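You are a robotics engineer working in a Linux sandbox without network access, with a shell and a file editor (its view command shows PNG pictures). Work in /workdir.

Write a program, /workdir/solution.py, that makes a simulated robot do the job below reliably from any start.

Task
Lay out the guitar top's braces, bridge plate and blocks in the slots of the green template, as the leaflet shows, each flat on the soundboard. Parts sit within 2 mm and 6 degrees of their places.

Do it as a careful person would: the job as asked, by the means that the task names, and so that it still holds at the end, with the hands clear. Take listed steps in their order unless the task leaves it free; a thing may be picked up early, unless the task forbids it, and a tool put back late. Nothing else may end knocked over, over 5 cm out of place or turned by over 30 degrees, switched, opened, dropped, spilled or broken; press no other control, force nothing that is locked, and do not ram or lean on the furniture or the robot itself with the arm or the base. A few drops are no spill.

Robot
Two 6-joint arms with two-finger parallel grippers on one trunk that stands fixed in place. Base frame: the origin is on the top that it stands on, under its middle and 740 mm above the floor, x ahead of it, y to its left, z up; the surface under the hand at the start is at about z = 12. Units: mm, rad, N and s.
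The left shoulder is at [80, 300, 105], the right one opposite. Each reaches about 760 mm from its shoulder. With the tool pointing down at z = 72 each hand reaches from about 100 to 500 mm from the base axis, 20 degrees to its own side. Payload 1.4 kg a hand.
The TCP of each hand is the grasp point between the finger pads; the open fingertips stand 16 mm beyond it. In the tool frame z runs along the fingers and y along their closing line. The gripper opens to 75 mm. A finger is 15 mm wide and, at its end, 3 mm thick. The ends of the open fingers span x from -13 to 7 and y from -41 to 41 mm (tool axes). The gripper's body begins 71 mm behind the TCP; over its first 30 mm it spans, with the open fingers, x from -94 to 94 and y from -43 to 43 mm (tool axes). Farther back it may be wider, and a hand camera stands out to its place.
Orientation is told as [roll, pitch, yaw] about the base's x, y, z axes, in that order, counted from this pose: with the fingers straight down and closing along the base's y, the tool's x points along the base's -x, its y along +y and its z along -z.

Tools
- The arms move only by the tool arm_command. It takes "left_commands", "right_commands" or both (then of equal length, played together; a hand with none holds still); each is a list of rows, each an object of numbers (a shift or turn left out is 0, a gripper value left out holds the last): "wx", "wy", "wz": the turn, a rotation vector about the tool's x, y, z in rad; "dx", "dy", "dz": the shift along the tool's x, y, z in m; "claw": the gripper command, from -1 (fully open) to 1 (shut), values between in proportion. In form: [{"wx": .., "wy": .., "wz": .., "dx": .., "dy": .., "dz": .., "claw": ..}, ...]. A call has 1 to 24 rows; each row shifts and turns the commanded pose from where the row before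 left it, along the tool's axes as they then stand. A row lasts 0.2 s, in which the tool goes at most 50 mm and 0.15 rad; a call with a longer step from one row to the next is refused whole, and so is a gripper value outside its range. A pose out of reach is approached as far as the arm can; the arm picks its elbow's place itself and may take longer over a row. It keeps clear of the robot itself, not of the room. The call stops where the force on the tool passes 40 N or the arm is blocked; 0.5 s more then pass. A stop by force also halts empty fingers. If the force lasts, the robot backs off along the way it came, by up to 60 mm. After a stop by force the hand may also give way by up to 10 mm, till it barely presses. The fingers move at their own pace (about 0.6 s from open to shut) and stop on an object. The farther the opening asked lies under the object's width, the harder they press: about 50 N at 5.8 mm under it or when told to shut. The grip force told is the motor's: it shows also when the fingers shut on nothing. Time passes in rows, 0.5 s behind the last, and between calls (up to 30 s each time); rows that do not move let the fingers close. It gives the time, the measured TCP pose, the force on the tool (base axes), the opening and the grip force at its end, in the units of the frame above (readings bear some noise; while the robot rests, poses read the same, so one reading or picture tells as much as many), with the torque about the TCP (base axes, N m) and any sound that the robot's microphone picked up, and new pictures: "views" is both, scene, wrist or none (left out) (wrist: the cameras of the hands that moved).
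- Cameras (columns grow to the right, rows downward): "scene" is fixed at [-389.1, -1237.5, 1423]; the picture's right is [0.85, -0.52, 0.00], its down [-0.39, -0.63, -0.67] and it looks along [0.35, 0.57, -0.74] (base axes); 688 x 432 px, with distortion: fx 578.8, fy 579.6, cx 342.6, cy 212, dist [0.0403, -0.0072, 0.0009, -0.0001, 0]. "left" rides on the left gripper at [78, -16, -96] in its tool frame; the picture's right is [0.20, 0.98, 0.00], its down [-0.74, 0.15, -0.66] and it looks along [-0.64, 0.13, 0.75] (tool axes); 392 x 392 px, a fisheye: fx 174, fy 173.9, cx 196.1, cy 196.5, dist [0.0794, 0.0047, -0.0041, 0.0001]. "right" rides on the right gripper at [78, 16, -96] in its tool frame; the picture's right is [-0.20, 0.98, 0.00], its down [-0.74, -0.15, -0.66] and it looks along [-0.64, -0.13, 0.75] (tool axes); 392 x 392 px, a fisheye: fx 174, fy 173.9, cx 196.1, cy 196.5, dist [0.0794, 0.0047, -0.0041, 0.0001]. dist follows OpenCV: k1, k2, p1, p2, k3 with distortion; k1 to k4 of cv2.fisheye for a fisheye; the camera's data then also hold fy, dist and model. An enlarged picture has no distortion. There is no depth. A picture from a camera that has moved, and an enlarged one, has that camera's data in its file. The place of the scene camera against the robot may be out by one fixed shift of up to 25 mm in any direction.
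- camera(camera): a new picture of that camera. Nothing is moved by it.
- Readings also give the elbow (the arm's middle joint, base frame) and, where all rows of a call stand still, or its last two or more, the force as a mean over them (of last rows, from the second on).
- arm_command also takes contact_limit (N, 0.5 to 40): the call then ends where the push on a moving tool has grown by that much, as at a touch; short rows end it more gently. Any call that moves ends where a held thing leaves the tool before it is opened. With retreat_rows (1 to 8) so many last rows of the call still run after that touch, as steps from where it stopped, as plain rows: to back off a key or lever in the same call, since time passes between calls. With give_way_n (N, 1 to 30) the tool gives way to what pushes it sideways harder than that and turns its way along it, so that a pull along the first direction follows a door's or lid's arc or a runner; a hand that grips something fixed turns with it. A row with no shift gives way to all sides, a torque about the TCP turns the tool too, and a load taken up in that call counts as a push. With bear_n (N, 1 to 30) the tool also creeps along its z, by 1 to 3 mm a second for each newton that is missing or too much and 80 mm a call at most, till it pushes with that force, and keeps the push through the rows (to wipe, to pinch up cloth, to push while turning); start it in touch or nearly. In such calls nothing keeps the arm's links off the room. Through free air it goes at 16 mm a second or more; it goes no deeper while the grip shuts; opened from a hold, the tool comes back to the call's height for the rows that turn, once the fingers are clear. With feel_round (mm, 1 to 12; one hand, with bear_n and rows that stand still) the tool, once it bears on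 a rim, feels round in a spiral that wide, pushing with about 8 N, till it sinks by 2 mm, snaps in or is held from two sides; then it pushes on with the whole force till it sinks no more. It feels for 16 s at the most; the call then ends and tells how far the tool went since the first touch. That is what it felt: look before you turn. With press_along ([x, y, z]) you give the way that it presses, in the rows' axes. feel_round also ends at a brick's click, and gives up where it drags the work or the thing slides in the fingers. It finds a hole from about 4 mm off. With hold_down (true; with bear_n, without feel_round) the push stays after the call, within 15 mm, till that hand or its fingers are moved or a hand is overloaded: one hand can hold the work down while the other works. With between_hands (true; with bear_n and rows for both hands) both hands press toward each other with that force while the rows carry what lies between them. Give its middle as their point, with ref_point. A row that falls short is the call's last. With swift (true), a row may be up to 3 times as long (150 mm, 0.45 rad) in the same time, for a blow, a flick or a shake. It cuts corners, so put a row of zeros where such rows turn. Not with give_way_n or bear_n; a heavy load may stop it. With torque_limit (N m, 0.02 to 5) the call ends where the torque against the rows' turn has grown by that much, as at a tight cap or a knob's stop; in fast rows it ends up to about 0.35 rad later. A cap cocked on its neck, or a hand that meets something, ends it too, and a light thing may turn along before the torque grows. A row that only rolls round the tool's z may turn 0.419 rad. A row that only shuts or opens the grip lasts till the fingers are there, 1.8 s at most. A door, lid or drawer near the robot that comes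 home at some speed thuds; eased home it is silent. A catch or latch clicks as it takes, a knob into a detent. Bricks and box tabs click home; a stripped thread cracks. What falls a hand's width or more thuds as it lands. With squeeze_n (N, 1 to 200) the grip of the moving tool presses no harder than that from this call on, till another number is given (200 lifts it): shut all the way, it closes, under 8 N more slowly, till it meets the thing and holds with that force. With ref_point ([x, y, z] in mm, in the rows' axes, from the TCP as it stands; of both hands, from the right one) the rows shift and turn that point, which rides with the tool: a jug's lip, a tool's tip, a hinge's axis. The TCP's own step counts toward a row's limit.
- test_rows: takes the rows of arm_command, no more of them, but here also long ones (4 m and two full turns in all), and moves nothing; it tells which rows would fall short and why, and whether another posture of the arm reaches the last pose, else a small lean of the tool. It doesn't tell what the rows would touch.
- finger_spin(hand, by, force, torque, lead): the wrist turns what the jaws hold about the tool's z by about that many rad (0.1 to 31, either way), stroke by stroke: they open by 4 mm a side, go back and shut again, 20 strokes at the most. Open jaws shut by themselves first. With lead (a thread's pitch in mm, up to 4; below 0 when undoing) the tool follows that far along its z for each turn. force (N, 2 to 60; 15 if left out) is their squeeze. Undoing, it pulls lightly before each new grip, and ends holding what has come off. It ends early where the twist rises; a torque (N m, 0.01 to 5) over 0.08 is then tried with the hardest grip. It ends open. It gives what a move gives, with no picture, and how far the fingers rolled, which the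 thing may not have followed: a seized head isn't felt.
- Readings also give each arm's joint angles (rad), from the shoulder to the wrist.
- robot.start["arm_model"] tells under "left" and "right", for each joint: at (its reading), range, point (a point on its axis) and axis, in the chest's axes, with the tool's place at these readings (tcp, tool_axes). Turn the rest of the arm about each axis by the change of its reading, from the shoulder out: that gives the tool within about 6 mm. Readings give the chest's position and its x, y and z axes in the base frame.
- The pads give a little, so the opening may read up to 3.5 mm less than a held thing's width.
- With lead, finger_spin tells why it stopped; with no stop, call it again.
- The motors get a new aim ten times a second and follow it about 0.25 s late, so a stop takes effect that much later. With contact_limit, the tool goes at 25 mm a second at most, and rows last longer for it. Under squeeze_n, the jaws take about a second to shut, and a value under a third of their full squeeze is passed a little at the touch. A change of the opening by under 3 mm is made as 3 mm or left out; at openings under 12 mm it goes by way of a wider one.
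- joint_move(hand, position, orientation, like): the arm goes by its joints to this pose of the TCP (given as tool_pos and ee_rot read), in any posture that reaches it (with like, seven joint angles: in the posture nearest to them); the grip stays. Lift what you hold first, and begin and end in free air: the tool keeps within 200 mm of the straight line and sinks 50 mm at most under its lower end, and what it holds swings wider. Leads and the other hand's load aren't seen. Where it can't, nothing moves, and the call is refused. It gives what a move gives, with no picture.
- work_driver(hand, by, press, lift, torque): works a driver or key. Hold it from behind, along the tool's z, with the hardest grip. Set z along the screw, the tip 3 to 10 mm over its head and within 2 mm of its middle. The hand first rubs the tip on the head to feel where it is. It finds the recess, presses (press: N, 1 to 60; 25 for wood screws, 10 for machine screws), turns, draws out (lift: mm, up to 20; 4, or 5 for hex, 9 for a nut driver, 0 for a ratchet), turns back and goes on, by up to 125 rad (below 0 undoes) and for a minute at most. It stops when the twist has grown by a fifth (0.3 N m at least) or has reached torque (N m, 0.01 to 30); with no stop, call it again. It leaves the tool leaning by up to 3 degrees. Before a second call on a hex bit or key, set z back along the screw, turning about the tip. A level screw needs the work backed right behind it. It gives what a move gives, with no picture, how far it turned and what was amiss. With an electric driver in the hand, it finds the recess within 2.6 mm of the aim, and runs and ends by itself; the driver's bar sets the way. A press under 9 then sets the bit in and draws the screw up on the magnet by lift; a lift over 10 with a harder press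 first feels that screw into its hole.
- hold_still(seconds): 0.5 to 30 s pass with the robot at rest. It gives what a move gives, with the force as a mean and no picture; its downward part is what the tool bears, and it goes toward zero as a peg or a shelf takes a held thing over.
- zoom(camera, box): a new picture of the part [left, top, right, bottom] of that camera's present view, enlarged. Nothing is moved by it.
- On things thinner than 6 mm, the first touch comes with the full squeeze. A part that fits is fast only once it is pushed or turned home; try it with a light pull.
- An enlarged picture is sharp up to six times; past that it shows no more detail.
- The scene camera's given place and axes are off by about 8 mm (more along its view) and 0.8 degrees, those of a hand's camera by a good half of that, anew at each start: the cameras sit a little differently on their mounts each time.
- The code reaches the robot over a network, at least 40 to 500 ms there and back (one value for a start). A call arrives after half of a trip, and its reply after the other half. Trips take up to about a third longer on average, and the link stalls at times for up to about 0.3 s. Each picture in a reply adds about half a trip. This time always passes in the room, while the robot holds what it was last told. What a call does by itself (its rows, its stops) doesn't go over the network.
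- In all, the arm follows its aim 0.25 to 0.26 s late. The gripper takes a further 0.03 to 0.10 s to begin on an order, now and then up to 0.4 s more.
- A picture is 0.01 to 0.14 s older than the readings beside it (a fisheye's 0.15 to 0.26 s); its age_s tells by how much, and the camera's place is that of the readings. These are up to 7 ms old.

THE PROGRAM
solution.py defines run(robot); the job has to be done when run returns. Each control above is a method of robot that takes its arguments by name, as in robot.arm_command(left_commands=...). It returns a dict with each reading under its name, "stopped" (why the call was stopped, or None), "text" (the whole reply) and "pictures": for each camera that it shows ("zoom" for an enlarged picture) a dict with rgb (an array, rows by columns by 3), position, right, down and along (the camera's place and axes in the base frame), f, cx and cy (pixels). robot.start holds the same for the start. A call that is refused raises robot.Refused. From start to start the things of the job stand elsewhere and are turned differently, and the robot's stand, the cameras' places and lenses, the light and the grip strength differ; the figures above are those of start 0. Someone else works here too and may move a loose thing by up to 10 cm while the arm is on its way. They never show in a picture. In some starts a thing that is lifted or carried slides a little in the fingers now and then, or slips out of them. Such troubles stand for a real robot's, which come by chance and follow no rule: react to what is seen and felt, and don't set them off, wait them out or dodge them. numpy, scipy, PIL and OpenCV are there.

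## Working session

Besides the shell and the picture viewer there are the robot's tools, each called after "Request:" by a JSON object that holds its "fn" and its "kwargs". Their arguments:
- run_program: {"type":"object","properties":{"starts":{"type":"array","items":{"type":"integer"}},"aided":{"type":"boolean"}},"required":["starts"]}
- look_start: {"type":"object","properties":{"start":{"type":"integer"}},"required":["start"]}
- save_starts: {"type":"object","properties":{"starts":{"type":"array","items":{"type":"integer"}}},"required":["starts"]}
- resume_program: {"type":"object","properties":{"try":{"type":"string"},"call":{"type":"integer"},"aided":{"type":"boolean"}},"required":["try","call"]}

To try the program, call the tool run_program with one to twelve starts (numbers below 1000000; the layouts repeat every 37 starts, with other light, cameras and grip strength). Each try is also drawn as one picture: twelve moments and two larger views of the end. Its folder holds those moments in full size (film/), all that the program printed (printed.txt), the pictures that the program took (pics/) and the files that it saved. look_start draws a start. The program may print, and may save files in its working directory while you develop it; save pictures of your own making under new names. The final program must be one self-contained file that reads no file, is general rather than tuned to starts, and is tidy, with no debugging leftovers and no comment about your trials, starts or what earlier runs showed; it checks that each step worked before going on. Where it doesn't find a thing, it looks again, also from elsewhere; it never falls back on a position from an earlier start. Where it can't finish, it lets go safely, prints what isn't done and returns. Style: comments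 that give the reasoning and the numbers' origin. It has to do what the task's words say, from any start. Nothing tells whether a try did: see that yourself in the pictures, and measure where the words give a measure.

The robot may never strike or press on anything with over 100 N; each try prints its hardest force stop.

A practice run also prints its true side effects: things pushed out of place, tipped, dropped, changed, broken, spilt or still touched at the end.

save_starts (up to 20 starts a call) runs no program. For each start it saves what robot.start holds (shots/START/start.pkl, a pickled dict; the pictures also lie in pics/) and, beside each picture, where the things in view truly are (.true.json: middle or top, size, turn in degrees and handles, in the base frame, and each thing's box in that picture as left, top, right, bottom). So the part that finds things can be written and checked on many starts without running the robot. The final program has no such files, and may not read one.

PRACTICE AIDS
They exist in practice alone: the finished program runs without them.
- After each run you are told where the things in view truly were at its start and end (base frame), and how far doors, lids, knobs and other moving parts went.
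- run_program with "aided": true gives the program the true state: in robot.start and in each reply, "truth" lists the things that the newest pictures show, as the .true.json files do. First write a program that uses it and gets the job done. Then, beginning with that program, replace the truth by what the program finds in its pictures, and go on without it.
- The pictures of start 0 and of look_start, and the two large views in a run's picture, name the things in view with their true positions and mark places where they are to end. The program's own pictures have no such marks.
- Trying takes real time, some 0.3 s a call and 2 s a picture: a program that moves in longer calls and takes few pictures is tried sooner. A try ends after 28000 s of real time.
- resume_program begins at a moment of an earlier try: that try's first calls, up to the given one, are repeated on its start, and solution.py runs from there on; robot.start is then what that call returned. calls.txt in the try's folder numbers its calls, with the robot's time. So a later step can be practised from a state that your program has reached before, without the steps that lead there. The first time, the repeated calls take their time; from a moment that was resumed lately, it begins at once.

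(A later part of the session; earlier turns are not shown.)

```bash
cd /workdir; cat src/80_job.py src/60_survey.py
```

```text
# ----------------------------------------------------------------------------------------------
# The job
# ----------------------------------------------------------------------------------------------

Way = collections.namedtuple("Way", "arm grasps seat")  # the grasps with which an arm can seat a part
Carry = collections.namedtuple("Carry", "cost arm grasp goal", defaults=(np.inf, None, None, None))


def cheapest(carries):
    return min(carries, key=lambda carry: carry.cost, default=Carry())


def thinned(grasps, count):
    """About so many of the grasps: all of the best, and ever fewer of the worse."""
    return grasps[np.unique(np.geomspace(1, len(grasps), count).round().astype(int)) - 1] if len(grasps) > count else grasps


def next_stance(stance):
    """The stance to bring a part into: upright, or first onto its side if it is upside down."""
    return next(other for other in stance.shape.stances if other.up @ stance.up >= 0)


class Job(Handler):
    RELAY_COST = 3.0  # of laying a part down and taking it anew, in the units of a grasp's cost
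    DETOUR_COST = 100.0  # of doing so where it cannot yet be seated from

    def ways_to_seat(self, part, slot):
        ways = []
        for arm, seat in itertools.product(self.arms, slot.seats):
            pose, grasps = self.template_pose @ seat, grasps_of(part.shape.stances[0], True)
            grasps = grasps[self.can_put(arm, part, pose, grasps)]
            leads = np.mean([self.can_lead(arm, part, pose, grasps.grip, lead) for lead in part.shape.leads], 0)
            grasps.cost += 2 * (1 - leads) + 4 * np.maximum(0.4 - arm.linkage.room(arm.solve(pose @ grasps.tool)), 0)
            if leads.any():
                ways.append(Way(arm, best_first(grasps[leads > 0]), seat))
        return ways

    def holds(self, part):
        """Pairs of an arm and grasps with which it can take a part from where it lies."""
        holds = []
        for arm, stance in itertools.product(self.arms, part.stances):
            grasps = grasps_of(stance, False)
            grasps = grasps[arm.linkage.room(arm.solve(part.pose @ grasps.tool)) > 0.05]
            grasps = best_first(np.concatenate([grasps[grasps.square], thinned(grasps[~grasps.square], 3000)]))
            holds.append((arm, grasps[self.can_take(arm, part, part.pose, grasps)]))
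        return [(arm, grasps) for arm, grasps in holds if len(grasps)]

    def free_spots(self, part, rest):
        """Poses for a part that rests like this on bare bench, and a cost for how tight it is there."""
        space, cells = self.space, self.space.cells
        vacated = (part.lowest < 4 and not part.served) & (part.shape.distance(place(inverse(part.pose), cells + 3 * UP)) < 18)
        room = np.minimum.reduce([distance_transform_edt(space.bare | vacated, space.CELL) - space.CELL / 2,
                                  space.distance_to_board(cells), space.distance_to_parts(cells, part), space.distance_to_base(cells)])
        reach = np.min([norm(cells - arm.linkage.foot) for arm in self.arms], 0)
        handy = (170 < reach) & (reach < 560) & (norm(cells) > 175) & (cells[..., 0] > 20)  # and not close to the robot's body
        middles = cells[(room > 15) & handy]
        yaws = np.radians(np.arange(0, 360, 10)) + self.random.uniform(0, 1, (len(middles), 1))
        spots = flat_pose(middles[:, :1], middles[:, 1:2], 0, yaws).reshape(-1, 4, 4) @ rest
        margins = space.look_up(room, place_each(spots, part.shape.outline)).min(1)
        chosen = self.random.permutation(np.flatnonzero(margins > 12))[:2000]
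        return spots[chosen], (np.maximum(30 - margins[chosen], 0) / 10) ** 2

    def best_grasps(self, check, arm, part, spots, grasps):
        """For each spot, the cost of the best grasp that passes a check (infinite if none does), and that grasp."""
        grasps = thinned(grasps, 40)
        reached = arm.linkage.room(arm.solve(lifted(part.shape, spots)[:, None] @ inverse(grasps.grip))) > 0.15
        costs, best = np.full(len(spots), np.inf), np.zeros(len(spots), int)
        for _ in range(3):
            rows = np.flatnonzero(reached.any(1) & (costs == np.inf))
            best[rows] = reached[rows].argmax(1)
            reached[rows, best[rows]] = False
            costs[rows] = np.where(check(arm, part, spots[rows], grasps[best[rows]]), grasps.cost[best[rows]], np.inf)
        return costs, grasps[best]

    def plan_relay(self, part, holds, stance, ways):
        """Where to lay a part in a stance so that it can be seated from there, or at least lies nearer to both arms."""
        # A hand cannot swing a low part through a full right angle, but gravity does the last 14 degrees.
        short = 0.25 * (not part.shape.tall) * stance.pose[:3, :3] @ holds[0][1][0].stance.up
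        rest = aligning(UP + short, UP) @ stance.pose
        rest = shift(z=-lowest(part.shape, rest)) @ rest
        spots, costs = self.free_spots(part, rest)
        settled = spots @ inverse(rest) @ stance.pose
        onward = [self.best_grasps(self.can_take, way.arm, part, settled, way.grasps)[0] for way in ways if stance.upright]
        detour = self.DETOUR_COST + np.max([norm(spots[:, :3, 3] - arm.linkage.foot) for arm in self.arms], 0) / 20
        costs += np.min([detour, *onward], 0) + norm(spots[:, :3, 3] - part.middle) / 500 + self.RELAY_COST
        carries = []
        for arm, grasps in holds:
            balls = hand_balls(grasps[0].stance.width)
            grasps = grasps[(place_each(rest @ inverse(grasps.grip), balls[:, :3])[..., 2] - balls[:, 3]).min(1) > -2.5]
            if len(grasps):
                carries += [Carry(cost + extra / 2, arm, grasp, spot) for cost, spot, extra, grasp
                            in zip(costs, spots, *self.best_grasps(self.can_put, arm, part, spots, grasps)) if extra < np.inf]
        return cheapest(carries)

    def is_free(self, part, spot):
        """Look whether a spot is still bare."""
        covered = self.space.bare & (part.shape.distance(place(inverse(spot), self.space.cells)) < 5)
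        self.take_in(self.look_with_either(place(spot, part.shape.corners), 230).look())
        return self.space.bare[covered].all()

    def relay(self, part, holds, stance, ways, limit=np.inf):
        """Move a part to a better place on the bench, if that can be done at a cost under the limit."""
        for _ in range(8):
            carry = self.plan_relay(part, holds, stance, ways)
            if carry.cost >= limit:
                break
            log('plan relay', part.shape.name, limit, carry.cost, carry.arm.side, carry.grasp.square, carry.grasp.cost, carry.grasp.pitch, carry.grasp.stance.width, pp(carry.goal))  #DEV
            if self.is_free(part, carry.goal):
                self.pick(carry.arm, part, carry.grasp)
                self.lay_down(carry.arm, carry.goal)
                return True
        return False

    def put_away(self, arm, ways=()):
        """Lay the held part down wherever there is room."""
        held = np.rec.array([(np.eye(4), arm.grip, arm.stance, 0, 0, 0, False, 0)], GRASP)
        carry = self.plan_relay(arm.part, [(arm, held)], arm.stance, ways)
        if carry.arm is None:
            raise Setback(f"no room to lay the {arm.part.shape.name} down")
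        self.lay_down(arm, carry.goal)

    def plan_handover(self, part, giver, grasps):
        """How the other hand can take a bar from the giver, across the next side: a carry and that hand's grasp.

        The bar is held out half way round, so that each hand leans 45 degrees to its own side.
        """
        taker, count, stance = self.other(giver), 20000, next_stance(grasps[0].stance)
        gives, takes = (self.random.choice(each[each.square], count).view(np.recarray) for each in (grasps, grasps_of(stance, False)))
        middles = self.random.uniform((180, -150, 75, 0), (450, 150, 120, 2 * np.pi), (count, 4))
        poses = flat_pose(*middles.T) @ aligning(stance.up + grasps[0].stance.up, UP)
        giving, taking = (poses @ each.tool for each in (gives, takes))
        apart = (place_each(giving, giver.linkage.wrist_in_tool[None]) - place_each(taking, taker.linkage.wrist_in_tool[None]))[:, 0, 1]
        spacing = abs(gives.tool[:, 0, 3] - takes.tool[:, 0, 3])
        costs = gives.cost + takes.cost - abs(apart) / 100 - np.minimum(spacing, 60) / 10
        rows = np.flatnonzero((apart * np.sign(giver.linkage.foot[1]) > 200) & (spacing > 40))
        rows = rows[self.can_put(giver, part, poses[rows], gives[rows]) & self.can_take(taker, part, poses[rows], takes[rows])]
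        return [(Carry(costs[row], giver, gives[row], poses[row]), takes[row]) for row in rows]

    def hand_over(self, part, holds, ways):
        """Turn a toppled bar that is too long to be taken by its ends, if both hands can get at it."""
        plans = [plan for arm, grasps in holds if grasps.square.any() for plan in self.plan_handover(part, arm, grasps)]
        if plans:
            carry, grasp = min(plans, key=lambda plan: plan[0].cost)
            log('plan handover', part.shape.name, len(plans), carry.cost, carry.arm.side, pp(carry.grasp.tool), pp(grasp.tool), pp(carry.goal))  #DEV
            self.pick(carry.arm, part, carry.grasp)
            self.travel(carry.arm, carry.arm.solve(carry.goal @ inverse(carry.arm.grip)))
            self.pick(self.other(carry.arm), part, grasp)
            self.put_away(self.other(carry.arm), ways)
        return bool(plans)

    def advance(self, part, slot):
        """Carry a part once: to its slot if that can be done, else to a better place. Tells whether it was the slot."""
        ways, stance = self.ways_to_seat(part, slot), part.stances[0]
        if not ways:
            raise Setback(f"no hand gets to the slot of the {part.shape.name}")
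        direct = cheapest(Carry(grasp.cost, arm, grasp, seat) for arm, grasps, seat in ways if stance.upright and not part.served
                          for grasp in grasps[self.can_take(arm, part, part.pose, grasps)][:1])
        holds = self.holds(part) if direct.cost > self.RELAY_COST + 1 else []
        if holds and self.relay(part, holds, next_stance(stance), ways, direct.cost):
            return False
        if holds and not stance.upright and (self.hand_over(part, holds, ways) or self.relay(part, holds, stance, ways)):
            return False
        if direct.arm is None:
            raise Setback(f"no way to move the {part.shape.name}")
        log('plan direct', part.shape.name, direct.cost, direct.arm.side, pp(direct.grasp.grip))  #DEV
        self.pick(direct.arm, part, direct.grasp)
        self.seat_part(direct.arm, direct.goal)
        return True

    def free_hands(self):
        """Lift the empty hands, and lay down what is still held; where there is no room, just under the hand."""
        for arm in sorted(self.arms, key=lambda arm: arm.part is not None):
            for attempt in range(6):
                with contextlib.suppress(Setback):
                    if arm.part is not None and attempt < 4:
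                        arm.lift(lifted(arm.part.shape, arm.part.pose) @ inverse(arm.grip))
                        self.put_away(arm)
                    elif arm.part is not None:
                        arm.lower(shift(z=LOW_THINGS - arm.part.lowest) @ arm.tool, LOW_THINGS + 10)
                        self.let_go(arm)
                    elif arm.tool[2, 3] < 130:
                        self.let_go(arm)
                    break

    def loose(self, slot):
        """The nearest known part that would fit a slot and sits in none."""
        seat = self.template_pose @ slot.seat
        return min((part for part in self.parts if part.shape is slot.shape and part.slot is None),
                   key=lambda part: norm(seat[:3, 3] - part.middle), default=None)

    def find(self, slot, lost=None):
        """A part for a slot. If none is known, search: round where one was lost, then the whole bench afresh."""
        for radius in (130, 2000):
            if self.loose(slot) is None:
                if lost is not None or radius > 130:
                    self.doubt(lost.middle if lost else self.template_pose[:3, 3], radius)
                self.search([slot.shape], lost.middle if lost else None)
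        return self.loose(slot)

    def fill(self, slot):
        """Get a part into a slot, starting afresh from what is seen after each setback."""
        part, setbacks = None, 0
        for _ in range(14):
            part = self.find(slot, part)
            if part is None or setbacks > 5:
                return
            log('=====', SLOTS.index(slot), slot.shape.name, pp(part.pose))  #DEV
            self.arms[0].send([self.arms[0].aim]); checkpoint(self)  #DEV
            try:
                if not self.sits(part, slot) and not self.advance(part, slot):
                    continue
            except Setback:
                log('SETBACK', sys.exc_info()[1])  #DEV
                setbacks += 1
                self.free_hands()
            if self.sits(part, slot, (20, 20, 60)):
                self.inspect(part, slot)
            else:
                self.lose(part)
            if part.slot is slot:
                return

    def open_slots(self):
        return [slot for slot in SLOTS if all(part.slot is not slot for part in self.parts)]

    def work(self):
        """Fill the slots in the leaflet's order, check them all, and go over what is amiss again."""
        self.begin()
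        self.search(SHAPES)
        compare(self.parts)  #DEV
        for _ in range(3):
            for slot in self.open_slots():
                if slot.shape is not UPPER_CROSS or all(other.shape is not LOWER_CROSS for other in self.open_slots()):
                    self.fill(slot)
            log('===== check')  #DEV
            for part in sorted((part for part in self.parts if part.slot), key=lambda part: part.slot.seat[0, 3]):
                if part.shape is not LOWER_CROSS:  # the upper one cannot sit unless this does
                    self.inspect(part, part.slot)
            if not self.open_slots():
                break

    def withdraw(self):
        for arm in self.arms * 2:
            with contextlib.suppress(Setback):
                self.park(arm)


def run(robot):
    job = Job(robot)
    job = restore(robot)[0] or job  #DEV
    try:
        job.work()
    except Setback as setback:
        print(f"Stopped: {setback}.")
    job.withdraw()
    left = [slot.shape.name for slot in job.open_slots()]
    print(f"Not in their slots: {', '.join(left)}." if left else "All parts sit in their slots.")


# ----------------------------------------------------------------------------------------------
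# Getting to know the bench
# ----------------------------------------------------------------------------------------------

class Part:
    def __init__(self, shape, pose, served=False):
        self.shape, self.pose = shape, shape.right_way_up(pose)
        self.served = served  # whether it may lie on or against a stand
< truncated lines 270-361 >
...template.search(view, (300, 0), 600, np.radians(np.arange(0, 360, 4)))[0]):
                break
        else:
            raise Setback("the template was not found")
        self.space.forget()
        self.space.refresh(self.template_pose)
        for arm, view in sweep:
            view.anchor(arm)
            self.take_in(view)
            keep('sweep', view)  #DEV

    def calibrate(self, guess):
        """Sight the template with both arms from several sides. Tells whether it is where guessed."""
        self.calibration = Calibration(self.arms, guess)
        for arm in sorted(self.arms, key=lambda a: norm(a.linkage.foot - guess[:3, 3])):
            inward = unit(arm.linkage.foot - guess[:3, 3])
            for distance, slant, spin in ((350, 0.5, 0), (240, 0.3, 1.5), (300, 0.9, -1.5), (220, 0.3, 0)):
                pose = self.template_pose
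                with contextlib.suppress(Setback):
                    self.look_at(arm, place(pose, (20, 0, 0)), distance, unit(UP + slant * inward), spin)
                    view = arm.zoom(place(pose, self.template.points), least=0.5)
                    self.calibration.add(view, self.sight_template([view], 45))
                    self.calibration.solve()
            if not self.calibration.sightings[arm.side]:
                return False
        return True

    def sight_template(self, views, doubt=5):
        self.template.solids = [part.solid for part in self.parts]
        self.template.filled = [part.slot for part in self.parts if part.slot]
        fit = self.template.find(views, self.template_pose, doubt)
        keep('sight', views, fit)  #DEV
        log('sight', views[0].side, fit.share, fit.count, tw(inverse(self.template_pose) @ fit.pose))  #DEV
        if fit.share < 0.6 or fit.count < 50:
            raise Setback("the template does not show")
        return fit

    def pin(self, views):
        """Correct views from one place so that they show the template just where it is known to be."""
        motion = self.template_pose @ inverse(self.sight_template(views).pose)
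        for view in views:
            view.correct(motion)

    def floor_under(self, points, margin=0.0):
        """The height of the bench, or of the work board or the template for points within `margin` mm of these."""
        beyond = self.template.look_up(self.template.beyond_outline, place(inverse(self.template_pose), points), 1e3)
        return np.select([beyond < margin, self.space.distance_to_board(points) < margin], [TEMPLATE_HEIGHT, BOARD_HEIGHT])

    def within_reach(self, points):
        return (np.min([norm(points - arm.linkage.foot) for arm in self.arms], 0) < 760) & (points[..., 0] > -30)

    def solids(self, but=None):
        """What may hide a part: the other parts, the hand that holds it, the work board and the soundboard."""
        board = [(x, y, z) for x, y in itertools.product(*np.transpose(BOARD)[:2]) for z in (0, BOARD_HEIGHT)]
        sheet = [(x, y, z) for x, y in OUTLINE[::4] for z in (0, TEMPLATE_HEIGHT - SLOT_DEPTH - 1.5)]
        under = self.template_pose @ shift(z=-TEMPLATE_HEIGHT)
        return ([part.solid for part in self.parts if part is not but]
                + [solid for arm in self.arms if arm.part for solid in gripper_solids(arm.tool, arm.opening)]
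                + [moved_planes(hull_planes(points), under) for points in (board, sheet)])

    def wood_in(self, view, where=True):
        """A view's wood masks, and the patches in it that belong to no known part.

        The work board has wood colours of its own, so only a view that is pinned to it is searched there.
        """
        masks, pinned = wood_masks(view), view.correction is not None
        pixels = np.stack(np.meshgrid(*map(np.arange, view.size)), -1)
        bottom, middle, top = (view.on_level(pixels, z) for z in (0, BOARD_HEIGHT, TEMPLATE_HEIGHT))
        floors = np.where(self.floor_under(top, 3) == TEMPLATE_HEIGHT, TEMPLATE_HEIGHT, self.floor_under(middle, 3))
        plain = where & (floors == 0) & (self.floor_under(bottom, 3) == 0)  # where no wood is to be expected
        if pinned:
            board = (floors == BOARD_HEIGHT) & (self.floor_under(middle, -2) == BOARD_HEIGHT) & view.clear_pixels(2)
            if board.any():  # it has the parts' hue, but is darker
                masks["pale"][board] *= view.rgb[board, 1] > min(1.2 * np.median(view.rgb[board, 1]), BLEACHED)
            plain |= board | (self.template.look_up(self.template.within_green, place(inverse(self.template_pose), top)) > 2)
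        mm_per_pixel, patches = norm(middle - view.eye) / view.focal[0], []
        for wood in ("pale", "red"):
            wooden = masks[wood] > 0.5
            new = wooden & (plain | (floors > 0) * (pinned and wood == "red"))
            for part in self.parts:
                new[new] = ~hidden(view.eye, bottom[new], [part.solid], 2 if part.slot else 4)
            seeds = distance_transform_edt(new) > np.maximum(1, 1.2 / mm_per_pixel) * pinned  # less the slivers along edges
            masks[wood][wooden & ~new] = 0.5
            if seeds.any():  # a patch is followed some way into the wood that belongs there, as across a slot
                near = distance_transform_edt(~seeds) * mm_per_pixel < 6
                patches += patches_in(view, wood, wooden & near & (plain | pinned), floors * pinned)
        return masks, [patch for patch in patches if self.within_reach(patch.middle)
                       and (pinned or np.median(self.space.distance_to_board(patch.points)) > 7)]

    def take_in(self, view):
        """Note the free space, the bare bench and the wood that a wide view shows. Gives the wood's patches."""
        if self.spilt and norm(view.eye - self.template_pose[:3, 3]) < 450:
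            with contextlib.suppress(Setback):
                self.pin([view])
        cells, (masks, patches) = self.space.cells, self.wood_in(view, ground_mask(view))
        distances = norm(cells - view.eye)
        better = ((distances < np.minimum(2.2 * view.eye[2], np.maximum(self.seen_from, 330)))
                  & (sample(view.clear_pixels(10).astype(np.float32), view.project(cells)) > 0.9))
        around = np.array([(x, y, 0) for x in (-3.3, 0, 3.3) for y in (-3.3, 0, 3.3)])
        if better.any():
            self.space.bare[better] = sample(masks["bench"], view.project(cells[better][:, None] + around)).min(1) > 0.5
            self.seen_from[better] = distances[better]
        self.space.carve(view)
        self.space.refresh(self.template_pose)
        self.patches += patches
        keep('take_in', view, [(p.wood, p.points) for p in patches])  #DEV
        return patches

    def explained(self, patch):
        loose = [part.solid for part in self.parts if part.slot is None]
        return hidden(patch.eye, patch.points, loose, 6 + patch.distance / 40).mean() > 0.8

    def look_with_either(self, points, distance, toward=UP):
        """Look at points with the nearer empty hand, or else with the other. Gives the arm that does."""
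        for arm in sorted(self.arms, key=lambda a: norm(a.linkage.foot - points.mean(0))):
            if arm.part is None:
                with contextlib.suppress(Setback):
                    self.look_at(arm, points, distance, toward)
                    return arm
        raise Setback("no place to look from")

    def side_view(self, a, b, slant, lengthwise=0.0):
        """The way from which to see the top and the handier side and end of a part that lies from a to b."""
        inward = min((arm.linkage.foot - (a + b) / 2 for arm in self.arms), key=norm)
        inward *= np.sign(norm(inward) - 230)  # close to its foot an arm can only look from farther out
        across, along = (way * np.sign(dot(way, inward)) for way in (unit(np.cross(b - a, UP)), unit(b - a)))
        return unit(UP + slant * across + lengthwise * along)

    def same_patch(self, patch, others):
        """The one of the other patches that shows the same thing."""
        near = [other for other in others if patch.gap(other) < 30 and not self.explained(other)]
        if not near:
            raise Setback("the patch has gone")
        return min(near, key=patch.gap)

    def look_closely(self, patch, slant):
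        """Gives the arm that has looked at a patch, and the missing shapes that fit it, each with its fit."""
        for spare in (0, 25, 50):  # step back while the patch runs out of the picture
            a, b = patch.ends(self.random)
            ends = np.array([a, b]) + np.outer((-spare, spare), unit(b - a))
            arm = self.look_with_either(ends, 190 + 0.3 * norm(b - a) + spare, self.side_view(a, b, slant))
            overview = arm.look()
            wide = self.same_patch(patch, self.take_in(overview))
            patch.points = wide.points
            view = arm.zoom(grown(wide.points, 12))
            view.correct(overview.correction)
            if view.shows(grown(wide.ends(self.random), 6)).all():
                break
        masks, patches = self.wood_in(view)
        shapes = dict.fromkeys(LOWER_CROSS if shape.notch else shape for shape in self.missing() + [SPACER])
        return arm, recognise(view, masks[patch.wood], self.same_patch(wide, patches), shapes, self.solids(), self.random)

    def examine(self, patch, slant):
        """Find out what makes a patch, and add it to the known parts if it is a missing one."""
        self.examined.append(patch)
        arm, found = self.look_closely(patch, slant)
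        parts = [Part(shape, fit.pose) for shape, fit in found]
        if parts and parts[0].shape is not SPACER and (parts[0].pose[2, 2] < 0.85 or found[0][1].share < 0.7):
            # What seems to have toppled, or fits poorly, has to look the same from another side.
            arm, again = self.look_closely(patch, 0.0 if slant else self.SLANTS[0])
            errors = {part: fit.error + second.error for part, (_, fit) in zip(parts, found) for shape, second in again[::-1]
                      if shape is part.shape and norm(part.corners[:, None] - place(second.pose, shape.corners)).min(1).max() < 12
                      and (part.pose[:3, 2] @ second.pose[:3, 2]) ** (1 if shape.taper else 2) > 0.8}
            parts = sorted(errors, key=lambda part: errors[part] - 0.5 * part.pose[2, 2])
            log('confirmed', [(p.shape.name, round(float(errors[p]), 2), pp(p.pose)) for p in parts[:2]])  #DEV
        if not parts:
            return
        part = self.tell_cross_brace(arm, parts[0]) if parts[0].shape.notch else parts[0]
        if part.shape is SPACER:
            self.examined += [patch] * (len(self.SLANTS) - 1)
        elif part.shape in self.missing():
            self.examined.pop()  # what is left of the patch is another thing
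            self.adopt(arm, part)

    def adopt(self, arm, part):
        on_bench = not self.floor_under(part.corners).any()
        part.served = on_bench and part.shape.thin
        if on_bench and part.level and not part.served and part.lowest < 8:
            self.calibration.add_level(arm, part.middle * [1, 1, 0] + part.lowest * UP, 3)
        self.parts.append(part)
        self.space.flat |= part.shape.distance(place(inverse(part.pose), self.space.cells)) < 30
        self.space.refresh(self.template_pose)

    def lose(self, part):
        """Forget a part that is not where it was thought to be."""
        self.parts.remove(part)
        self.space.bare &= part.shape.distance(place(inverse(shift(z=-part.lowest) @ part.pose), self.space.cells)) > 30

    def doubt(self, point, radius):
        """Forget what was seen of the bench round a point, so that a search looks there again."""
        self.spilt |= self.space.distance_to_board(point) < radius
        self.seen_from[norm((self.space.cells - point)[..., :2]) < radius] = np.inf
        self.examined = [patch for patch in self.examined if norm(patch.middle - point) > radius + 70]
        self.patches = []

    def tell_cross_brace(self, arm, part):
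        """Which cross brace lies there and in which pose, by its notch. One in its foot shows only from aslant."""
        places = place(part.pose, [(NOTCH_X, 0, 8), (-NOTCH_X, 0, 8)])
        for slant in (None, 0.9, -0.9):
            if slant:
                arm = self.look_with_either(places, 190, self.side_view(*places, slant))
            view = arm.zoom(grown(places, 20))
            seen = fit_edges(Silhouette(part.shape, self.solids()), [view], part.pose, (4, 2, 1), (0.1, 3, 1, 0.01, 0.01, 0.01))
            signs = notch_signs(view, seen.pose)
            log('notch', signs.ravel(), pp(seen.pose))  #DEV
            keep('notch', view, seen.pose)  #DEV
            second, first = np.sort(signs.ravel())[-2:]
            face, end = np.unravel_index(signs.argmax(), (2, 2))
            if first > max(0.08, 2.5 * second):
                return Part((LOWER_CROSS, UPPER_CROSS)[face], part.pose @ turn(2, np.pi * end))
        raise Setback("the notch of a cross brace does not show")

    def missing(self):
        shapes = [slot.shape for slot in SLOTS]
        for part in self.parts:
            shapes.remove(part.shape)
        return shapes

    def search(self, shapes, near=None):
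        """Look for missing parts of these shapes: twice at each patch of wood, where the bench was seen worst, at each patch again."""
        cells = self.space.cells
        for _ in range(80):
            woods = {shape.wood for shape in self.missing() if shape in shapes}
            self.patches = [patch for patch in self.patches if not self.explained(patch)]
            if not woods:
                break
            here = min((arm.tool[:3, 3] for arm in self.arms), key=lambda point: point[2]) if near is None else near
            looks = {patch: sum(patch.gap(other) < 15 or patch is other for other in self.examined)
                     for patch in self.patches if patch.wood in woods}
            fewest = min(looks.values(), default=len(self.SLANTS))
            on_bench = self.within_reach(cells) & ((distance_transform_edt(~self.space.bare) < 6) | (self.floor_under(cells) > 0))
            poorly_seen = cv2.blur((on_bench & (self.seen_from > 380)).astype(np.float32), (15, 15)) * on_bench
            with contextlib.suppress(Setback):
                if fewest > 1 and poorly_seen.max() > 0.04:
                    target = cells.reshape(-1, 3)[(poorly_seen / (norm(cells - here) + 200)).argmax()]
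                    self.seen_from[(norm(cells - target) < 80) & (self.seen_from > 380)] = 380
                    log('explore', target)  #DEV
                    self.take_in(self.look_with_either(target[None], 260).look())
                elif fewest < len(self.SLANTS):
                    self.examine(min((patch for patch in looks if looks[patch] == fewest),
                                     key=lambda patch: norm(patch.middle - here) + patch.distance), self.SLANTS[fewest])
                else:
                    break
        self.calibration.solve()
```

```bash
cd /workdir; cat src/40_arm.py src/55_grasps.py src/35_parts.py
```

```text
# ----------------------------------------------------------------------------------------------
# An arm: its moves, its camera and its calibration
# ----------------------------------------------------------------------------------------------

class Setback(Exception):
    """A step did not work; whoever catches this looks at things anew."""


class Arm:
    """`q`, `goal` and `aim` are joint angles as read, as wanted and as commanded."""

    FULL_OPENING = 75.0
    FOLDED = np.array([0, -0.55, 1.35, 1.68, 0, 0])  # the hand 300 mm up and within 240 mm of the foot
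    LEVERS = np.array([450, 450, 350, 260, 200, 160])  # about the hand's way for each rad of a joint
    ROW_UNITS = np.array([1000, 1000, 1000, 1, 1, 1])
    FRICTION = np.array([1.5, 2.5, 2, 9, 9, 8]) / 1000  # how far each joint stops short of its aim

    def __init__(self, robot, side):
        start = robot.start
        self.robot, self.side = robot, side
        chest = frame(np.transpose(start["chest axes"]), start["chest position"])
        self.linkage = Linkage(start["arm_model"][side], chest)
        self.zero, self.stand = np.zeros(6), np.eye(4)  # the errors of the joints' zeros and of the foot
        self.part = self.grip = None  # what it holds, and that part's pose in the tool's frame
        self.stance = None  # in which it took that part
        self.bumps = []  # postures that it has failed to reach
        self.note(start)
        self.aim = self.goal = self.q
        self.first_picture = start["pictures"][side]
        self.mount = self.finger_mount = inverse(self.linkage.tool(self.q)) @ View(self.first_picture).pose

    def folded(self, azimuth=1.3, spin=0.0):
        """A folded posture, by default the one out of the other arm's way. Angles count toward its own side."""
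        return self.FOLDED + np.sign(self.linkage.foot[1]) * np.array([azimuth, 0, 0, 0, 0, spin])

    def note(self, reply):
        read = frame(Rotation.from_euler("xyz", reply[f"{self.side}_ee_rot"]).as_matrix(), reply[f"{self.side}_tool_pos"])
        self.q = self.linkage.solve(read @ TOOL_DOWN)
        self.opening = reply[f"{self.side}_width"]
        self.force = np.array(reply.get(f"{self.side}_mean force", reply[f"{self.side}_ft_force"]))
        if self.part is not None:
            self.part.pose = self.tool @ self.grip

    def frames(self, q):
        """Where the links truly are at these readings."""
        return [self.stand @ pose for pose in self.linkage.frames(q + self.zero + self.linkage.sag(q))]

    @property
    def tool(self):
        return self.frames(self.q)[-1]

    def solve(self, tool):
        """The readings at which the tool truly has these poses."""
        q = self.linkage.solve(inverse(self.stand) @ tool) - self.zero
        return q - self.linkage.sag(q - self.linkage.sag(q))

    def send(self, aims, opening=None, **options):
        """Play one row for each aim."""
        goal, self.goal = self.goal, self.aim  # as it has to be if this fails
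        for first in range(0, len(aims), 24):
            rows, commanded = [], self.linkage.tool(self.aim)
            for pose in self.linkage.tool(np.array(aims[first:first + 24])):
                # The robot rounds a row to 0.1 mm and 0.1 mrad; the next row makes up for that.
                step = (to_twist(inverse(commanded) @ pose) / self.ROW_UNITS).round(4)
                commanded = commanded @ from_twist(step * self.ROW_UNITS)
                rows.append(dict(zip(("dx", "dy", "dz", "wx", "wy", "wz"), step.tolist())))
            if opening is not None:
                rows[0]["claw"] = float(np.clip(1 - 2 * opening / self.FULL_OPENING, -1, 1))
            try:
                reply = self.robot.arm_command(**{f"{self.side}_commands": rows}, **options)
            except self.robot.Refused as refusal:
                raise Setback(f"a move was refused: {refusal}")
            self.note(reply)
            keep('send', self.side, self.aim, self.linkage.solve(commanded), self.q, np.array(aims[first:first + 24]), self.force, reply['text'])  #DEV
            stopped = reply["stopped"] or next((reply[key] for key in reply if "out of reach" in key), None)
            if not stopped and norm((self.linkage.tool(self.q) - commanded)[:3, 3]) > 20:
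                stopped = "the hand is far from its aim"
            if self.part is not None and self.opening < self.stance.width - 4:
                stopped = "the part has left the tool"
            self.aim = self.goal = self.q if stopped else self.linkage.solve(commanded)
            if stopped:
                log('stop', stopped)  #DEV
                self.give_up(np.array(aims), str(stopped))
        self.goal = goal

    def give_up(self, aims, reason):
        """After a stop, note what it tells. If the arm has met something, back off along the way it came."""
        if "left the tool" in reason:
            self.part = self.grip = None
        elif "blocked" in reason or "body" in reason or "force" in reason:
            passed = norm(aims - self.q).argmin()
            self.bumps += [self.q, aims[min(passed + 2, len(aims) - 1)]]
            if passed > 0:
                self.send(aims[passed - 1::-1][:3])
                self.goal = self.aim
        raise Setback(f"the {self.side} arm was stopped: {reason}")

    def follow(self, postures, pace=35.0, rest=3):
        """Go through postures at up to `pace` mm a row, easing in and out, and come to rest."""
        if self.linkage.room(postures[-1]) < -0.03:
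            raise Setback(f"the {self.side} arm does not reach that far")
        corners = np.array([self.goal, *postures])
        dense = np.vstack([corners[:1], *(np.linspace(a, b, 21)[1:] for a, b in zip(corners, corners[1:]))])
        poses = self.linkage.tool(dense)
        steps = to_twist(inverse(poses[:-1]) @ poses[1:])
        effort = np.r_[0, np.cumsum(np.maximum(norm(steps[:, :3]) / pace, norm(steps[:, 3:]) / (0.025 + pace / 400)))]
        count = int(np.ceil(effort[-1])) + 2
        speeds = np.minimum(np.minimum(np.arange(1, count + 1), np.arange(count, 0, -1)), 3)
        marks = np.cumsum(speeds) / speeds.sum() * effort[-1]
        aims, lead = [], self.aim - self.goal
        for goal in np.transpose([np.interp(marks, effort, angles) for angles in dense.T]):
            # Each joint is aimed ahead by what its friction holds it back.
            lead = np.clip(lead + 10 * (goal - self.goal), -self.FRICTION, self.FRICTION)
            self.goal = goal
            aims.append(np.clip(goal + lead, self.linkage.low, self.linkage.high))
        self.send([*aims, *[aims[-1]] * rest])

    def settle(self):
        """Shake the friction out of the joints, which shows where the robot really aims.

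        All rows are relative, so without this a small difference would never be made good.
        """
        self.send([self.goal + self.FRICTION * size for size in np.repeat([2.5, -2, 1.5, -1.1, 0.7, 0], 2)])
        off = to_twist(inverse(self.linkage.tool(self.aim)) @ self.linkage.tool(self.q))
        log('settle', tw(from_twist(off)))  #DEV
        trust = 1 if norm(off * [1, 1, 1, 200, 200, 200]) > 2.5 else 0.5  # any call scatters by half a mm
        self.aim = self.goal = self.aim + trust * (self.q - self.aim)

    def glide(self, *tools, pace=12.0, rest=1):
        """Go through tool poses that lie near each other."""
        self.follow(self.solve(np.array(tools)), pace, rest)
        log('glide off', (self.tool - tools[-1])[:3, 3].round(1), 'dq', (1000 * (self.q - self.goal)).round(), 'F', self.force)  #DEV

    def reach(self, tool):
        """Glide to a pose, and edge the aim on till the height is right to half a mm."""
        self.glide(tool)
        for _ in range(5):
            off = (self.tool - tool)[2, 3]
            if abs(off) < 0.5:
                break
            self.send([self.aim + self.solve(shift(z=-0.8 * np.clip(off, -2, 2)) @ tool) - self.goal] * 2)

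    def lift(self, tool):
        """Rise to a pose, or, if that is out of reach, about as high by leaning the upper arm back."""
        posture = self.solve(tool)
        if self.linkage.room(posture) < 0.02:
            lever = norm(self.tool[:2, 3] - self.linkage.foot[:2])
            posture = self.goal - np.eye(6)[1] * min((tool - self.tool)[2, 3] / lever, 0.3)
        self.follow([np.clip(posture, self.linkage.low + 0.02, self.linkage.high - 0.02)], 12)

    def lower(self, tool, depth):
        """Come down to a pose and go on by steps till the hand lags and bears on something."""
        self.glide(tool, pace=6)
        free_force, free_lag = min(self.force[2], 3), min((self.tool - tool)[2, 3], 1)
        for sunk in np.arange(2, depth + 1.5, 1.5):
            self.glide(shift(z=-sunk) @ tool)
            lag = (self.tool - tool)[2, 3] + sunk
            if lag - free_lag > 1.3 and self.force[2] - free_force > 3:
                return True
            free_lag = min(free_lag, (lag + free_lag) / 2)
        return False

    def open_to(self, opening, squeeze=200):
        self.send([self.aim] * 3, opening, squeeze_n=squeeze)

    def look(self):
        return View(self.robot.camera(camera=self.side)["pictures"][self.side], self)

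    def zoom(self, points, least=0.19):
        """An enlarged view of the points, at least so many rad to each side (0.19 is six times)."""
        lens = View(self.first_picture, self)

        def window(points):
            local = place(inverse(lens.pose), points)
            plane = local[:, :2] / np.maximum(local[:, 2:], 0.05 * norm(local)[:, None])
            return np.array([plane.min(0), plane.max(0)])

        # The picture spans the box's corners without the fisheye's bend, so work back from that span.
        low, high = np.clip(window(points), -1.9, 1.9)
        middle = (low + high) / 2
        wanted = middle + np.array([[-1], [1]]) * np.clip(0.55 * max(high - low), least * np.hypot(1, norm(middle)), 1.3)
        centre = lens.project(place(lens.pose, (*middle, 1)))
        box = least_squares(lambda box: (window(lens.eye + lens.rays(box[[[0, 1], [0, 3], [2, 1], [2, 3]]])) - wanted).ravel(),
                            np.clip(np.r_[centre - 8, centre + 8], 1, lens.size[0] - 1), bounds=(0, lens.size[0])).x
        log('box', box, wanted.ravel())  #DEV
        return View(self.robot.zoom(camera=self.side, box=box.tolist())["pictures"]["zoom"], self)

    def find_mount(self):
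        """See where the camera truly sits by looking at the fingers at three openings."""
        views = []
        for opening in (self.FULL_OPENING, 40, 10):
            self.open_to(opening)
            views.append(self.zoom(place(self.tool, [(7, y, z) for y in (-42, 42) for z in (20, -10)])))
        fit = Fingers().fit(views)
        log('mount', self.side, fit.share, tw(inverse(views[0].tool) @ fit.pose))  #DEV
        if fit.share > 0.7:
            self.mount = self.finger_mount = inverse(fit.pose) @ views[0].pose
        return fit.share > 0.7


class Calibration:
    """The errors of both arms and the template's pose, from sightings of the template and the bench."""

    # How large an arm's errors may well be: joint zeros, the pose of its foot, its camera's mount.
    SPREAD = np.array([0.02, 0.012, 0.012, 0.04, 0.04, 0.04, 8, 4, 2, 0.01, 0.025, 0.001, 0.2, 0.2, 0.2, 0.006, 0.006, 0.006])

    def __init__(self, arms, template_pose):
        self.arms, self.template_pose = arms, template_pose
        self.sightings = {arm.side: [] for arm in arms}
        self.levels = {arm.side: [] for arm in arms}
        self.values = np.r_[template_pose[:3, 3], yaw_of(template_pose), np.zeros(len(self.SPREAD) * len(arms))]

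    def add(self, view, fit):
        camera = inverse(fit.pose) @ view.pose
        # The fit's uncertainty, carried over to the camera, plus the arm's own play (1 mm, 4 mrad).
        back = camera[:3, :3].T
        carry = np.block([[back, back @ np.cross(camera[:3, 3], np.eye(3))], [np.zeros((3, 3)), back]])
        spread = carry @ inverse(fit.information) @ carry.T + np.diag([1] * 3 + [0.004 ** 2] * 3)
        self.sightings[view.side].append((view.q, camera, inverse(np.linalg.cholesky(spread))))

    def add_level(self, arm, point, doubt):
        """Note that a point, as the arm now sees or feels it, lies on the bench."""
        self.levels[arm.side].append((arm.q, place(inverse(arm.tool), [point]), doubt))

    @staticmethod
    def unpack(arm, errors):
        foot = shift(*arm.linkage.foot)
        return errors[:6], foot @ from_twist(errors[6:12]) @ inverse(foot), from_twist(errors[12:]) @ arm.finger_mount

    def misfit(self, values):
        template = flat_pose(*values[:4])
        misfits = [[(values[2] - TEMPLATE_HEIGHT) / 0.3]]
        for arm, errors in zip(self.arms, values[4:].reshape(len(self.arms), -1)):
            zero, stand, mount = self.unpack(arm, errors)
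            misfits.append(errors / self.SPREAD)
            if self.sightings[arm.side]:
                q, cameras, weights = map(np.array, zip(*self.sightings[arm.side]))
                tools = stand @ arm.linkage.tool(q + zero + arm.linkage.sag(q))
                misfits.append((weights @ to_twist(inverse(template @ cameras) @ tools @ mount)[..., None]).ravel())
            if self.levels[arm.side]:
                q, points, doubts = map(np.array, zip(*self.levels[arm.side]))
                tools = stand @ arm.linkage.tool(q + zero + arm.linkage.sag(q))
                misfits.append(place_each(tools, points)[:, 0, 2] / doubts)
        return np.concatenate(misfits)

    def solve(self):
        self.values = least_squares(self.misfit, self.values, loss="soft_l1", f_scale=2, x_scale="jac", max_nfev=15).x
        self.template_pose = flat_pose(*self.values[:4])
        for arm, errors in zip(self.arms, self.values[4:].reshape(len(self.arms), -1)):
            arm.zero, arm.stand, arm.mount = self.unpack(arm, errors)


# ----------------------------------------------------------------------------------------------
# Grasps
# ----------------------------------------------------------------------------------------------

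GRASP = np.dtype([("tool", float, (4, 4)),  # the tool's pose in the part's frame before the fingers shut
                  ("grip", float, (4, 4)),  # the part's pose in the tool's frame after that
                  ("stance", object), ("opening", float),
                  ("tips", float),  # the fingertips' height over the part's underside
                  ("pitch", float),  # how far the hand leans toward its camera's side
                  ("square", bool),  # whether both pads meet the part flat
                  ("cost", float)])  # for leaning, and for gripping off the middle


def best_first(grasps):
    return grasps[np.argsort(grasps["cost"], kind="stable")].view(np.recarray)


@functools.cache
def grasps_of(stance, fine):
    """Ways to take a part that lies in a stance, best first.

    The fine ones are square and leave free what goes into the slot. The others go deeper and reach
    farther: the hand may roll over the part or stand askew to it, and the squeeze turns it straight.
    """
    shape, length, width = stance.shape, stance.length, stance.width
    corners = place(stance.pose, shape.corners)
    flank = corners[abs(corners[:, 1]) > width / 2 - 0.1]  # the corners of the faces that the pads meet
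    top = flank[:, 2].max()
    low, tall = top < 9, top > LOW_THINGS
    span = max(0, length / 2 - 30) * (0.6 if fine else 0.8)
    pitches = np.arange(-8, 9, 4) if fine and shape.thin else np.arange(-20, 36, 5) if fine else np.arange(-30, 56, 5)
    rolls = [0] if fine else [-6, 0, 6] if width > top else np.arange(-40, 41, 8)
    skews = [0] if fine or width > 16 else np.arange(-50, 51, 10)
    flip, offset, pitch, roll, skew = (values.ravel() for values in np.meshgrid(
        (0, np.pi), np.unique(np.linspace(-span, span, 13 if fine else 5)), *map(np.radians, (pitches, rolls, skews))))
    tips = top - 25 if tall else min(top / 2, 6.5) if fine else 0.0
    overlap = top - tips - 3
    gap = (width * np.cos(roll) + overlap * abs(np.sin(roll))) / np.cos(skew) + 2 * overlap * abs(np.tan(skew))
    opening = np.minimum(gap + np.where((roll == 0) | tall, 13, 6), Arm.FULL_OPENING)
    # The middle between the fingertips lies over the lowest corner of a tip by this much:
    height = tips + 6 * abs(np.sin(pitch)) * np.cos(roll) + (not tall) * (opening / 2 + 3) * abs(np.sin(roll))
    over = top - height
    lead = 4 * np.tanh(3 * pitch) * (length < 9)  # a very short flank is met with the tip's lower corner
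    hand = TOOL_DOWN @ shift(-lead) @ turn(1, -pitch) @ shift(-np.mean(FINGERTIP_X), 0, -FINGERTIP_Z)
    depth = over * np.cos(roll) - (width - over * abs(np.tan(roll))) / 2 * abs(np.sin(roll))
    held = inverse(stance.pose) @ shift(flank[:, 0].mean()) @ turn(2, flip) @ shift(offset)
    grasps = np.recarray(len(flip), GRASP)
    grasps.tool = held @ turn(2, skew) @ shift(0, over / 2 * np.tan(roll), height) @ turn(0, roll) @ hand
    grasps.grip = inverse(held @ shift(z=top - depth) @ hand)
    grasps.stance, grasps.opening, grasps.tips, grasps.pitch = stance, opening, tips, pitch
    grasps.square = (roll == 0) & (skew == 0)
    # The camera should see the end that points its way; its view ends 0.36 rad off the tool's z.
    end = place_each(grasps.grip @ turn(2, flip), np.array([[-length / 2, 0, 0]]))[:, 0] - (78, 0, -96)
    unseen = np.maximum(np.arctan2(end[:, 0], end[:, 2]) - 0.33, 0)
    grasps.cost = (3 * pitch ** 2 + (offset / 50) ** 2 + 30 * fine * unseen + (width > 35)
                   + 150 / np.clip(top - 6, 0.5, 16) * roll ** 2 + length / 15 * skew ** 2)
    along = offset * np.cos(flip)
    sunk = np.interp(length / 2 - abs(along), (0, shape.taper + 1e-6), (top - TOE_HEIGHT, 0)) * (stance is shape.stances[0])
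    usable = (gap < 68) & (depth + 4 * abs(np.sin(pitch)) - sunk > (1.5 if low else 3.5))
    if stance.across[2]:  # on its side, only the middle of a tapered part has parallel flanks
        usable &= abs(along) < length / 2 - shape.taper + 8
    if shape.notch:
        usable &= abs(along - NOTCH_X) > 17
    return best_first(grasps[usable])


# ----------------------------------------------------------------------------------------------
# Seeing the wooden parts
# ----------------------------------------------------------------------------------------------

BLEACHED = 235  # in strong light pale wood is this bright and loses its colour


def tint(rgb):
    """A hue that neither shade nor the bench's grain changes: pale wood lies some 0.07 over the
    bench's, red wood 0.15 or more under it, the template far over it."""
    return np.log(rgb + 5) @ np.array([-0.65, 1, -0.35], np.float32)


def warmth(rgb):
    """About 0.3 on the bench and on pale wood, 0 on grey things."""
    return np.log(rgb + 5) @ np.array([1, 0, -1], np.float32)


def wood_masks(view):
    """How much each pixel looks like pale wood, red wood and bare bench (0 to 1)."""
    rgb = cv2.GaussianBlur(view.rgb, (0, 0), 0.8 if view.lens else 1.3)
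    hue, warm, clear = tint(rgb), warmth(rgb), view.clear_pixels(2)
    bench = clear & (warm > 0.15) & (abs(hue + 0.035) < 0.055)
    usual_hue, usual_warmth = (np.median(hue[bench]), np.median(warm[bench])) if bench.mean() > 0.1 else (-0.04, 0.3)
    hue, grey = hue - usual_hue, (warm < usual_warmth - 0.17) & (rgb[..., 1] < BLEACHED)
    pale = np.clip((hue - 0.02) / 0.03, 0, 1) * ~grey * (greenness(rgb) < 0.05)
    red = np.clip((-hue - 0.05) / 0.05, 0, 1)
    return {"pale": (pale * clear).astype(np.float32), "red": (red * clear).astype(np.float32),
            "bench": ((1 - pale) * (1 - red) * (clear & ~grey & (hue < 0.05))).astype(np.float32)}


class Silhouette:
    """The outline of a part, less what the given solids hide."""

    def __init__(self, shape, solids=()):
        self.shape, self.solids = shape, solids

    def edges(self, view, pose):
        points, ways, outward = self.shape.contour(place(inverse(pose), view.eye))
        use = view.shows(place(pose, points), self.solids)
        return points[use], ways[use], outward[use]

    def judge(self, profiles, inner, outer):
        change = slope_of(profiles)
        slope = np.hypot(change.mean(-1), 3 * (change[..., 1] - change[..., 0]))
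        step = tint(inner) - tint(outer)
        if self.shape.wood == "red":
            return slope, (tint(inner) - warmth(inner) / 5 < -0.14) & (step < -0.05)
        wooden = (abs(tint(inner) - 0.05) < 0.085) & ((warmth(inner) > 0.03) | (inner[..., 1] > BLEACHED)) & (slope > 0.6)
        apart = (step > 0.025) | (step < -0.08) | (warmth(inner) - warmth(outer) > 0.12)
        return slope, wooden * np.where(apart, 1, 0.15 * (outer[..., 1] < 0.8 * inner[..., 1]))

    def match(self, view, mask, poses, reach, every=1):
        """For each pose, the share of the outline that has wood `reach` mm inside and none outside."""
        use, outward = self.shape.rim(place_each(inverse(poses), view.eye[None])[:, 0])
        use, outward, points = use[:, ::every], outward[:, ::every], self.shape.edge_points[::every]
        inner, outer = (sample(mask, view.project(place_each(poses, points + way * outward))) for way in (-reach, reach))
        return (use * inner * (1 - outer)).sum(1) / use.sum(1)

    def search(self, view, mask, poses, spread, random):
        """Improve the best of the poses by ever smaller random steps."""
        for scale, reach in ((1, 3), (0.5, 2.5), (0.25, 1.5), (0.12, 1), (0, 0.7)):
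            pixels_per_mm = view.focal[0] / norm(poses[0, :3, 3] - view.eye)
            soft = cv2.GaussianBlur(mask, (0, 0), 0.6 * reach * pixels_per_mm)
            best = poses[np.argsort(-self.match(view, soft, poses, reach, 2))[:5]]
            poses = np.array([*best, *(pose @ from_twist(twist) for pose in best
                                       for twist in random.normal(size=(30, 6)) * spread * scale)])
        return poses[0]


class Patch:
    """A patch of wood colour in a view, laid out on the level of what lies on the floor there."""

    def __init__(self, view, wood, pixels, floor):
        self.wood, self.eye, self.floor = wood, view.eye, floor
        self.points = view.on_level(pixels[::len(pixels) // 400 + 1], floor + (7 if wood == "pale" else 20))
        self.middle = self.points.mean(0)
        self.distance = norm(self.middle - self.eye)
        self.area = len(pixels) * (self.distance / view.focal[0]) ** 2

    def gap(self, other):
        """How far most of this patch lies from another of the same wood."""
        return np.median(norm(self.points[::4, None] - other.points[::4]).min(1)) if self.wood == other.wood else np.inf

    def ends(self, random):
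        """The ends of its longest straight stretch: two parts that touch make one patch."""
        a, b = self.points[random.integers(len(self.points), size=(2, 80))]
        near = norm(np.cross(self.points[:, None] - a, unit(b - a))) < (11 if self.wood == "pale" else 40)
        points = self.points[near[:, (near.sum(0) * (norm(b - a) > 5)).argmax()]]
        way = np.linalg.svd(points - points.mean(0), full_matrices=False)[2][0]
        along = (points - points.mean(0)) @ way
        return points.mean(0) + np.outer([along.min(), along.max()], way)


def patches_in(view, wood, where, floors):
    """The patches in a mask that are of a size to be a part. `floors` has the floor's height for each pixel."""
    count, labels, stats, _ = cv2.connectedComponentsWithStats(where.astype(np.uint8))
    patches = [Patch(view, wood, np.argwhere(labels == label)[:, ::-1], floors[labels == label].mean())
               for label in range(1, count) if stats[label, cv2.CC_STAT_AREA] >= 8]
    return [patch for patch in patches if (120 if wood == "pale" else 500) < patch.area < 25000]


def usual_rests(shape):
    """How a part mostly lies: as a rotation, a height over the floor, and a doubt of that height, of roll and of pitch."""
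    if shape.thin:
        doubt = (2, 0.4, 0.02) if shape is FLAT_BRACE else (2, 0.005, 0.005)  # the brace may lean on its stand
        return [(np.eye(4), lift, doubt) for lift in (0, STAND_HEIGHT)]
    return [(stance.pose @ shift(*shape.middle), 0, (2, 0.005, 0.005)) for stance in shape.stances
            if stance.up.sum() > 0 and stance is shape.stances_at(stance.pose)[0]]


def odd_rests(shape):
    """The same for a part that has fallen across or against other things."""
    if shape.tall:
        return [(rotation, 5, (4, 0.25, 0.25)) for rotation, _, _ in usual_rests(shape) * 3]
    return [(turn(0, roll), 5, (4, 0.25, 10 / shape.length)) for roll in np.radians([0, 0, 30, 60, 90, 90, 120, 150, 180])]


def recognise(view, mask, patch, shapes, solids, random):
    """Which of the shapes may make a patch in an enlarged view: pairs of a shape and its fit, best first."""
    a, b = patch.ends(random)
    shapes = [shape for shape in shapes if shape.wood == patch.wood
              and (shape.wood == "red" or abs(norm(b - a) - shape.length) < 12 + 0.1 * shape.length + patch.floor)]
    count, found = 300, []
    for rests in (usual_rests, odd_rests):
        for shape in shapes:
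            outline = Silhouette(shape, solids)
            for rotation, lift, (sway, roll, pitch) in rests(shape):
                rotation = frame(rotation[:3, :3], (0, 0, 0))
                yaws = np.arctan2(*(b - a)[1::-1]) + np.pi * np.arange(count) + random.normal(0, 4 / shape.length, count)
                if shape.tall:
                    yaws = random.uniform(0, np.pi, count)
                heights = random.normal(patch.floor + lift + abs(rotation[2, :3]) @ shape.size / 2, sway, (count, 1))
                middles = view.eye + ((a + b) / 2 - view.eye) * (view.eye[2] - heights) / (view.eye[2] - a[2])
                poses = (flat_pose(*random.normal(middles, (3, 3, 0)).T, yaws) @ turn(1, random.normal(0, pitch, count))
                         @ turn(0, random.normal(0, roll, count)) @ rotation @ shift(*-shape.middle))
                spread = (np.array([(2.5, 2.5, sway), (roll / 2, pitch / 2, 4 / shape.length)]) @ abs(rotation[:3, :3])).ravel()
                start = outline.search(view, mask, poses, spread, random)
                fit = fit_edges(outline, [view], start, (4, 2, 1.2, 0.8, 0.5), 2 * spread + 0.005)
                if fit.count > 20:
                    found.append((shape, fit))
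        found.sort(key=lambda entry: entry[1].error + 0.45 * (1 - abs(entry[1].pose[2, 2])))  # upright is likelier
        if found and found[0][1].share > 0.8:
            break
    log('recognise', patch.wood, patch.middle.round(), round(norm(b - a)), [(s.name, round(float(f.error), 2), round(float(f.share), 2), pp(f.pose)[2:5].tolist()) for s, f in found[:3]])  #DEV
    keep('recognise', view, patch.points, patch.wood, [(s, f.pose) for s, f in found[:1]], mask.astype(np.float16), patch.floor, solids)  #DEV
    return [(shape, fit) for shape, fit in found if fit.share > 0.55]


def notch_signs(view, pose):
    """How much a cross brace's look changes where a notch may be: (top, foot) by (at -x, at +x)."""
    side = np.sign(place(inverse(pose), view.eye)[1]) * LOWER_CROSS.width / 2
    steps = np.arange(-14, 14.1, 0.5)
    signs = np.zeros((2, 2))
    top = [(y, LOWER_CROSS.height) for y in (-2, 0, 2)] if pose[2, 2] > 0.7 else [(side, z) for z in (10, 11.5, 13)]
    for row, lines in enumerate((top, [(side, z) for z in (3, 4.5, 6)])):
        for column, x in enumerate((NOTCH_X, -NOTCH_X)):
            rgb = sample(view.rgb, view.project(place(pose, [[(x + step, y, z) for step in steps] for y, z in lines]))).mean(0)
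            looks = gaussian_filter1d(np.c_[np.log(rgb[:, 1] + 5), 3 * tint(rgb)], 2, axis=0)
            change = norm(looks - np.median(looks[abs(steps) > 8], 0))
            signs[row, column] = np.percentile(change[abs(steps) < 6], 75) - change[abs(steps) > 8].mean()
    return signs
```

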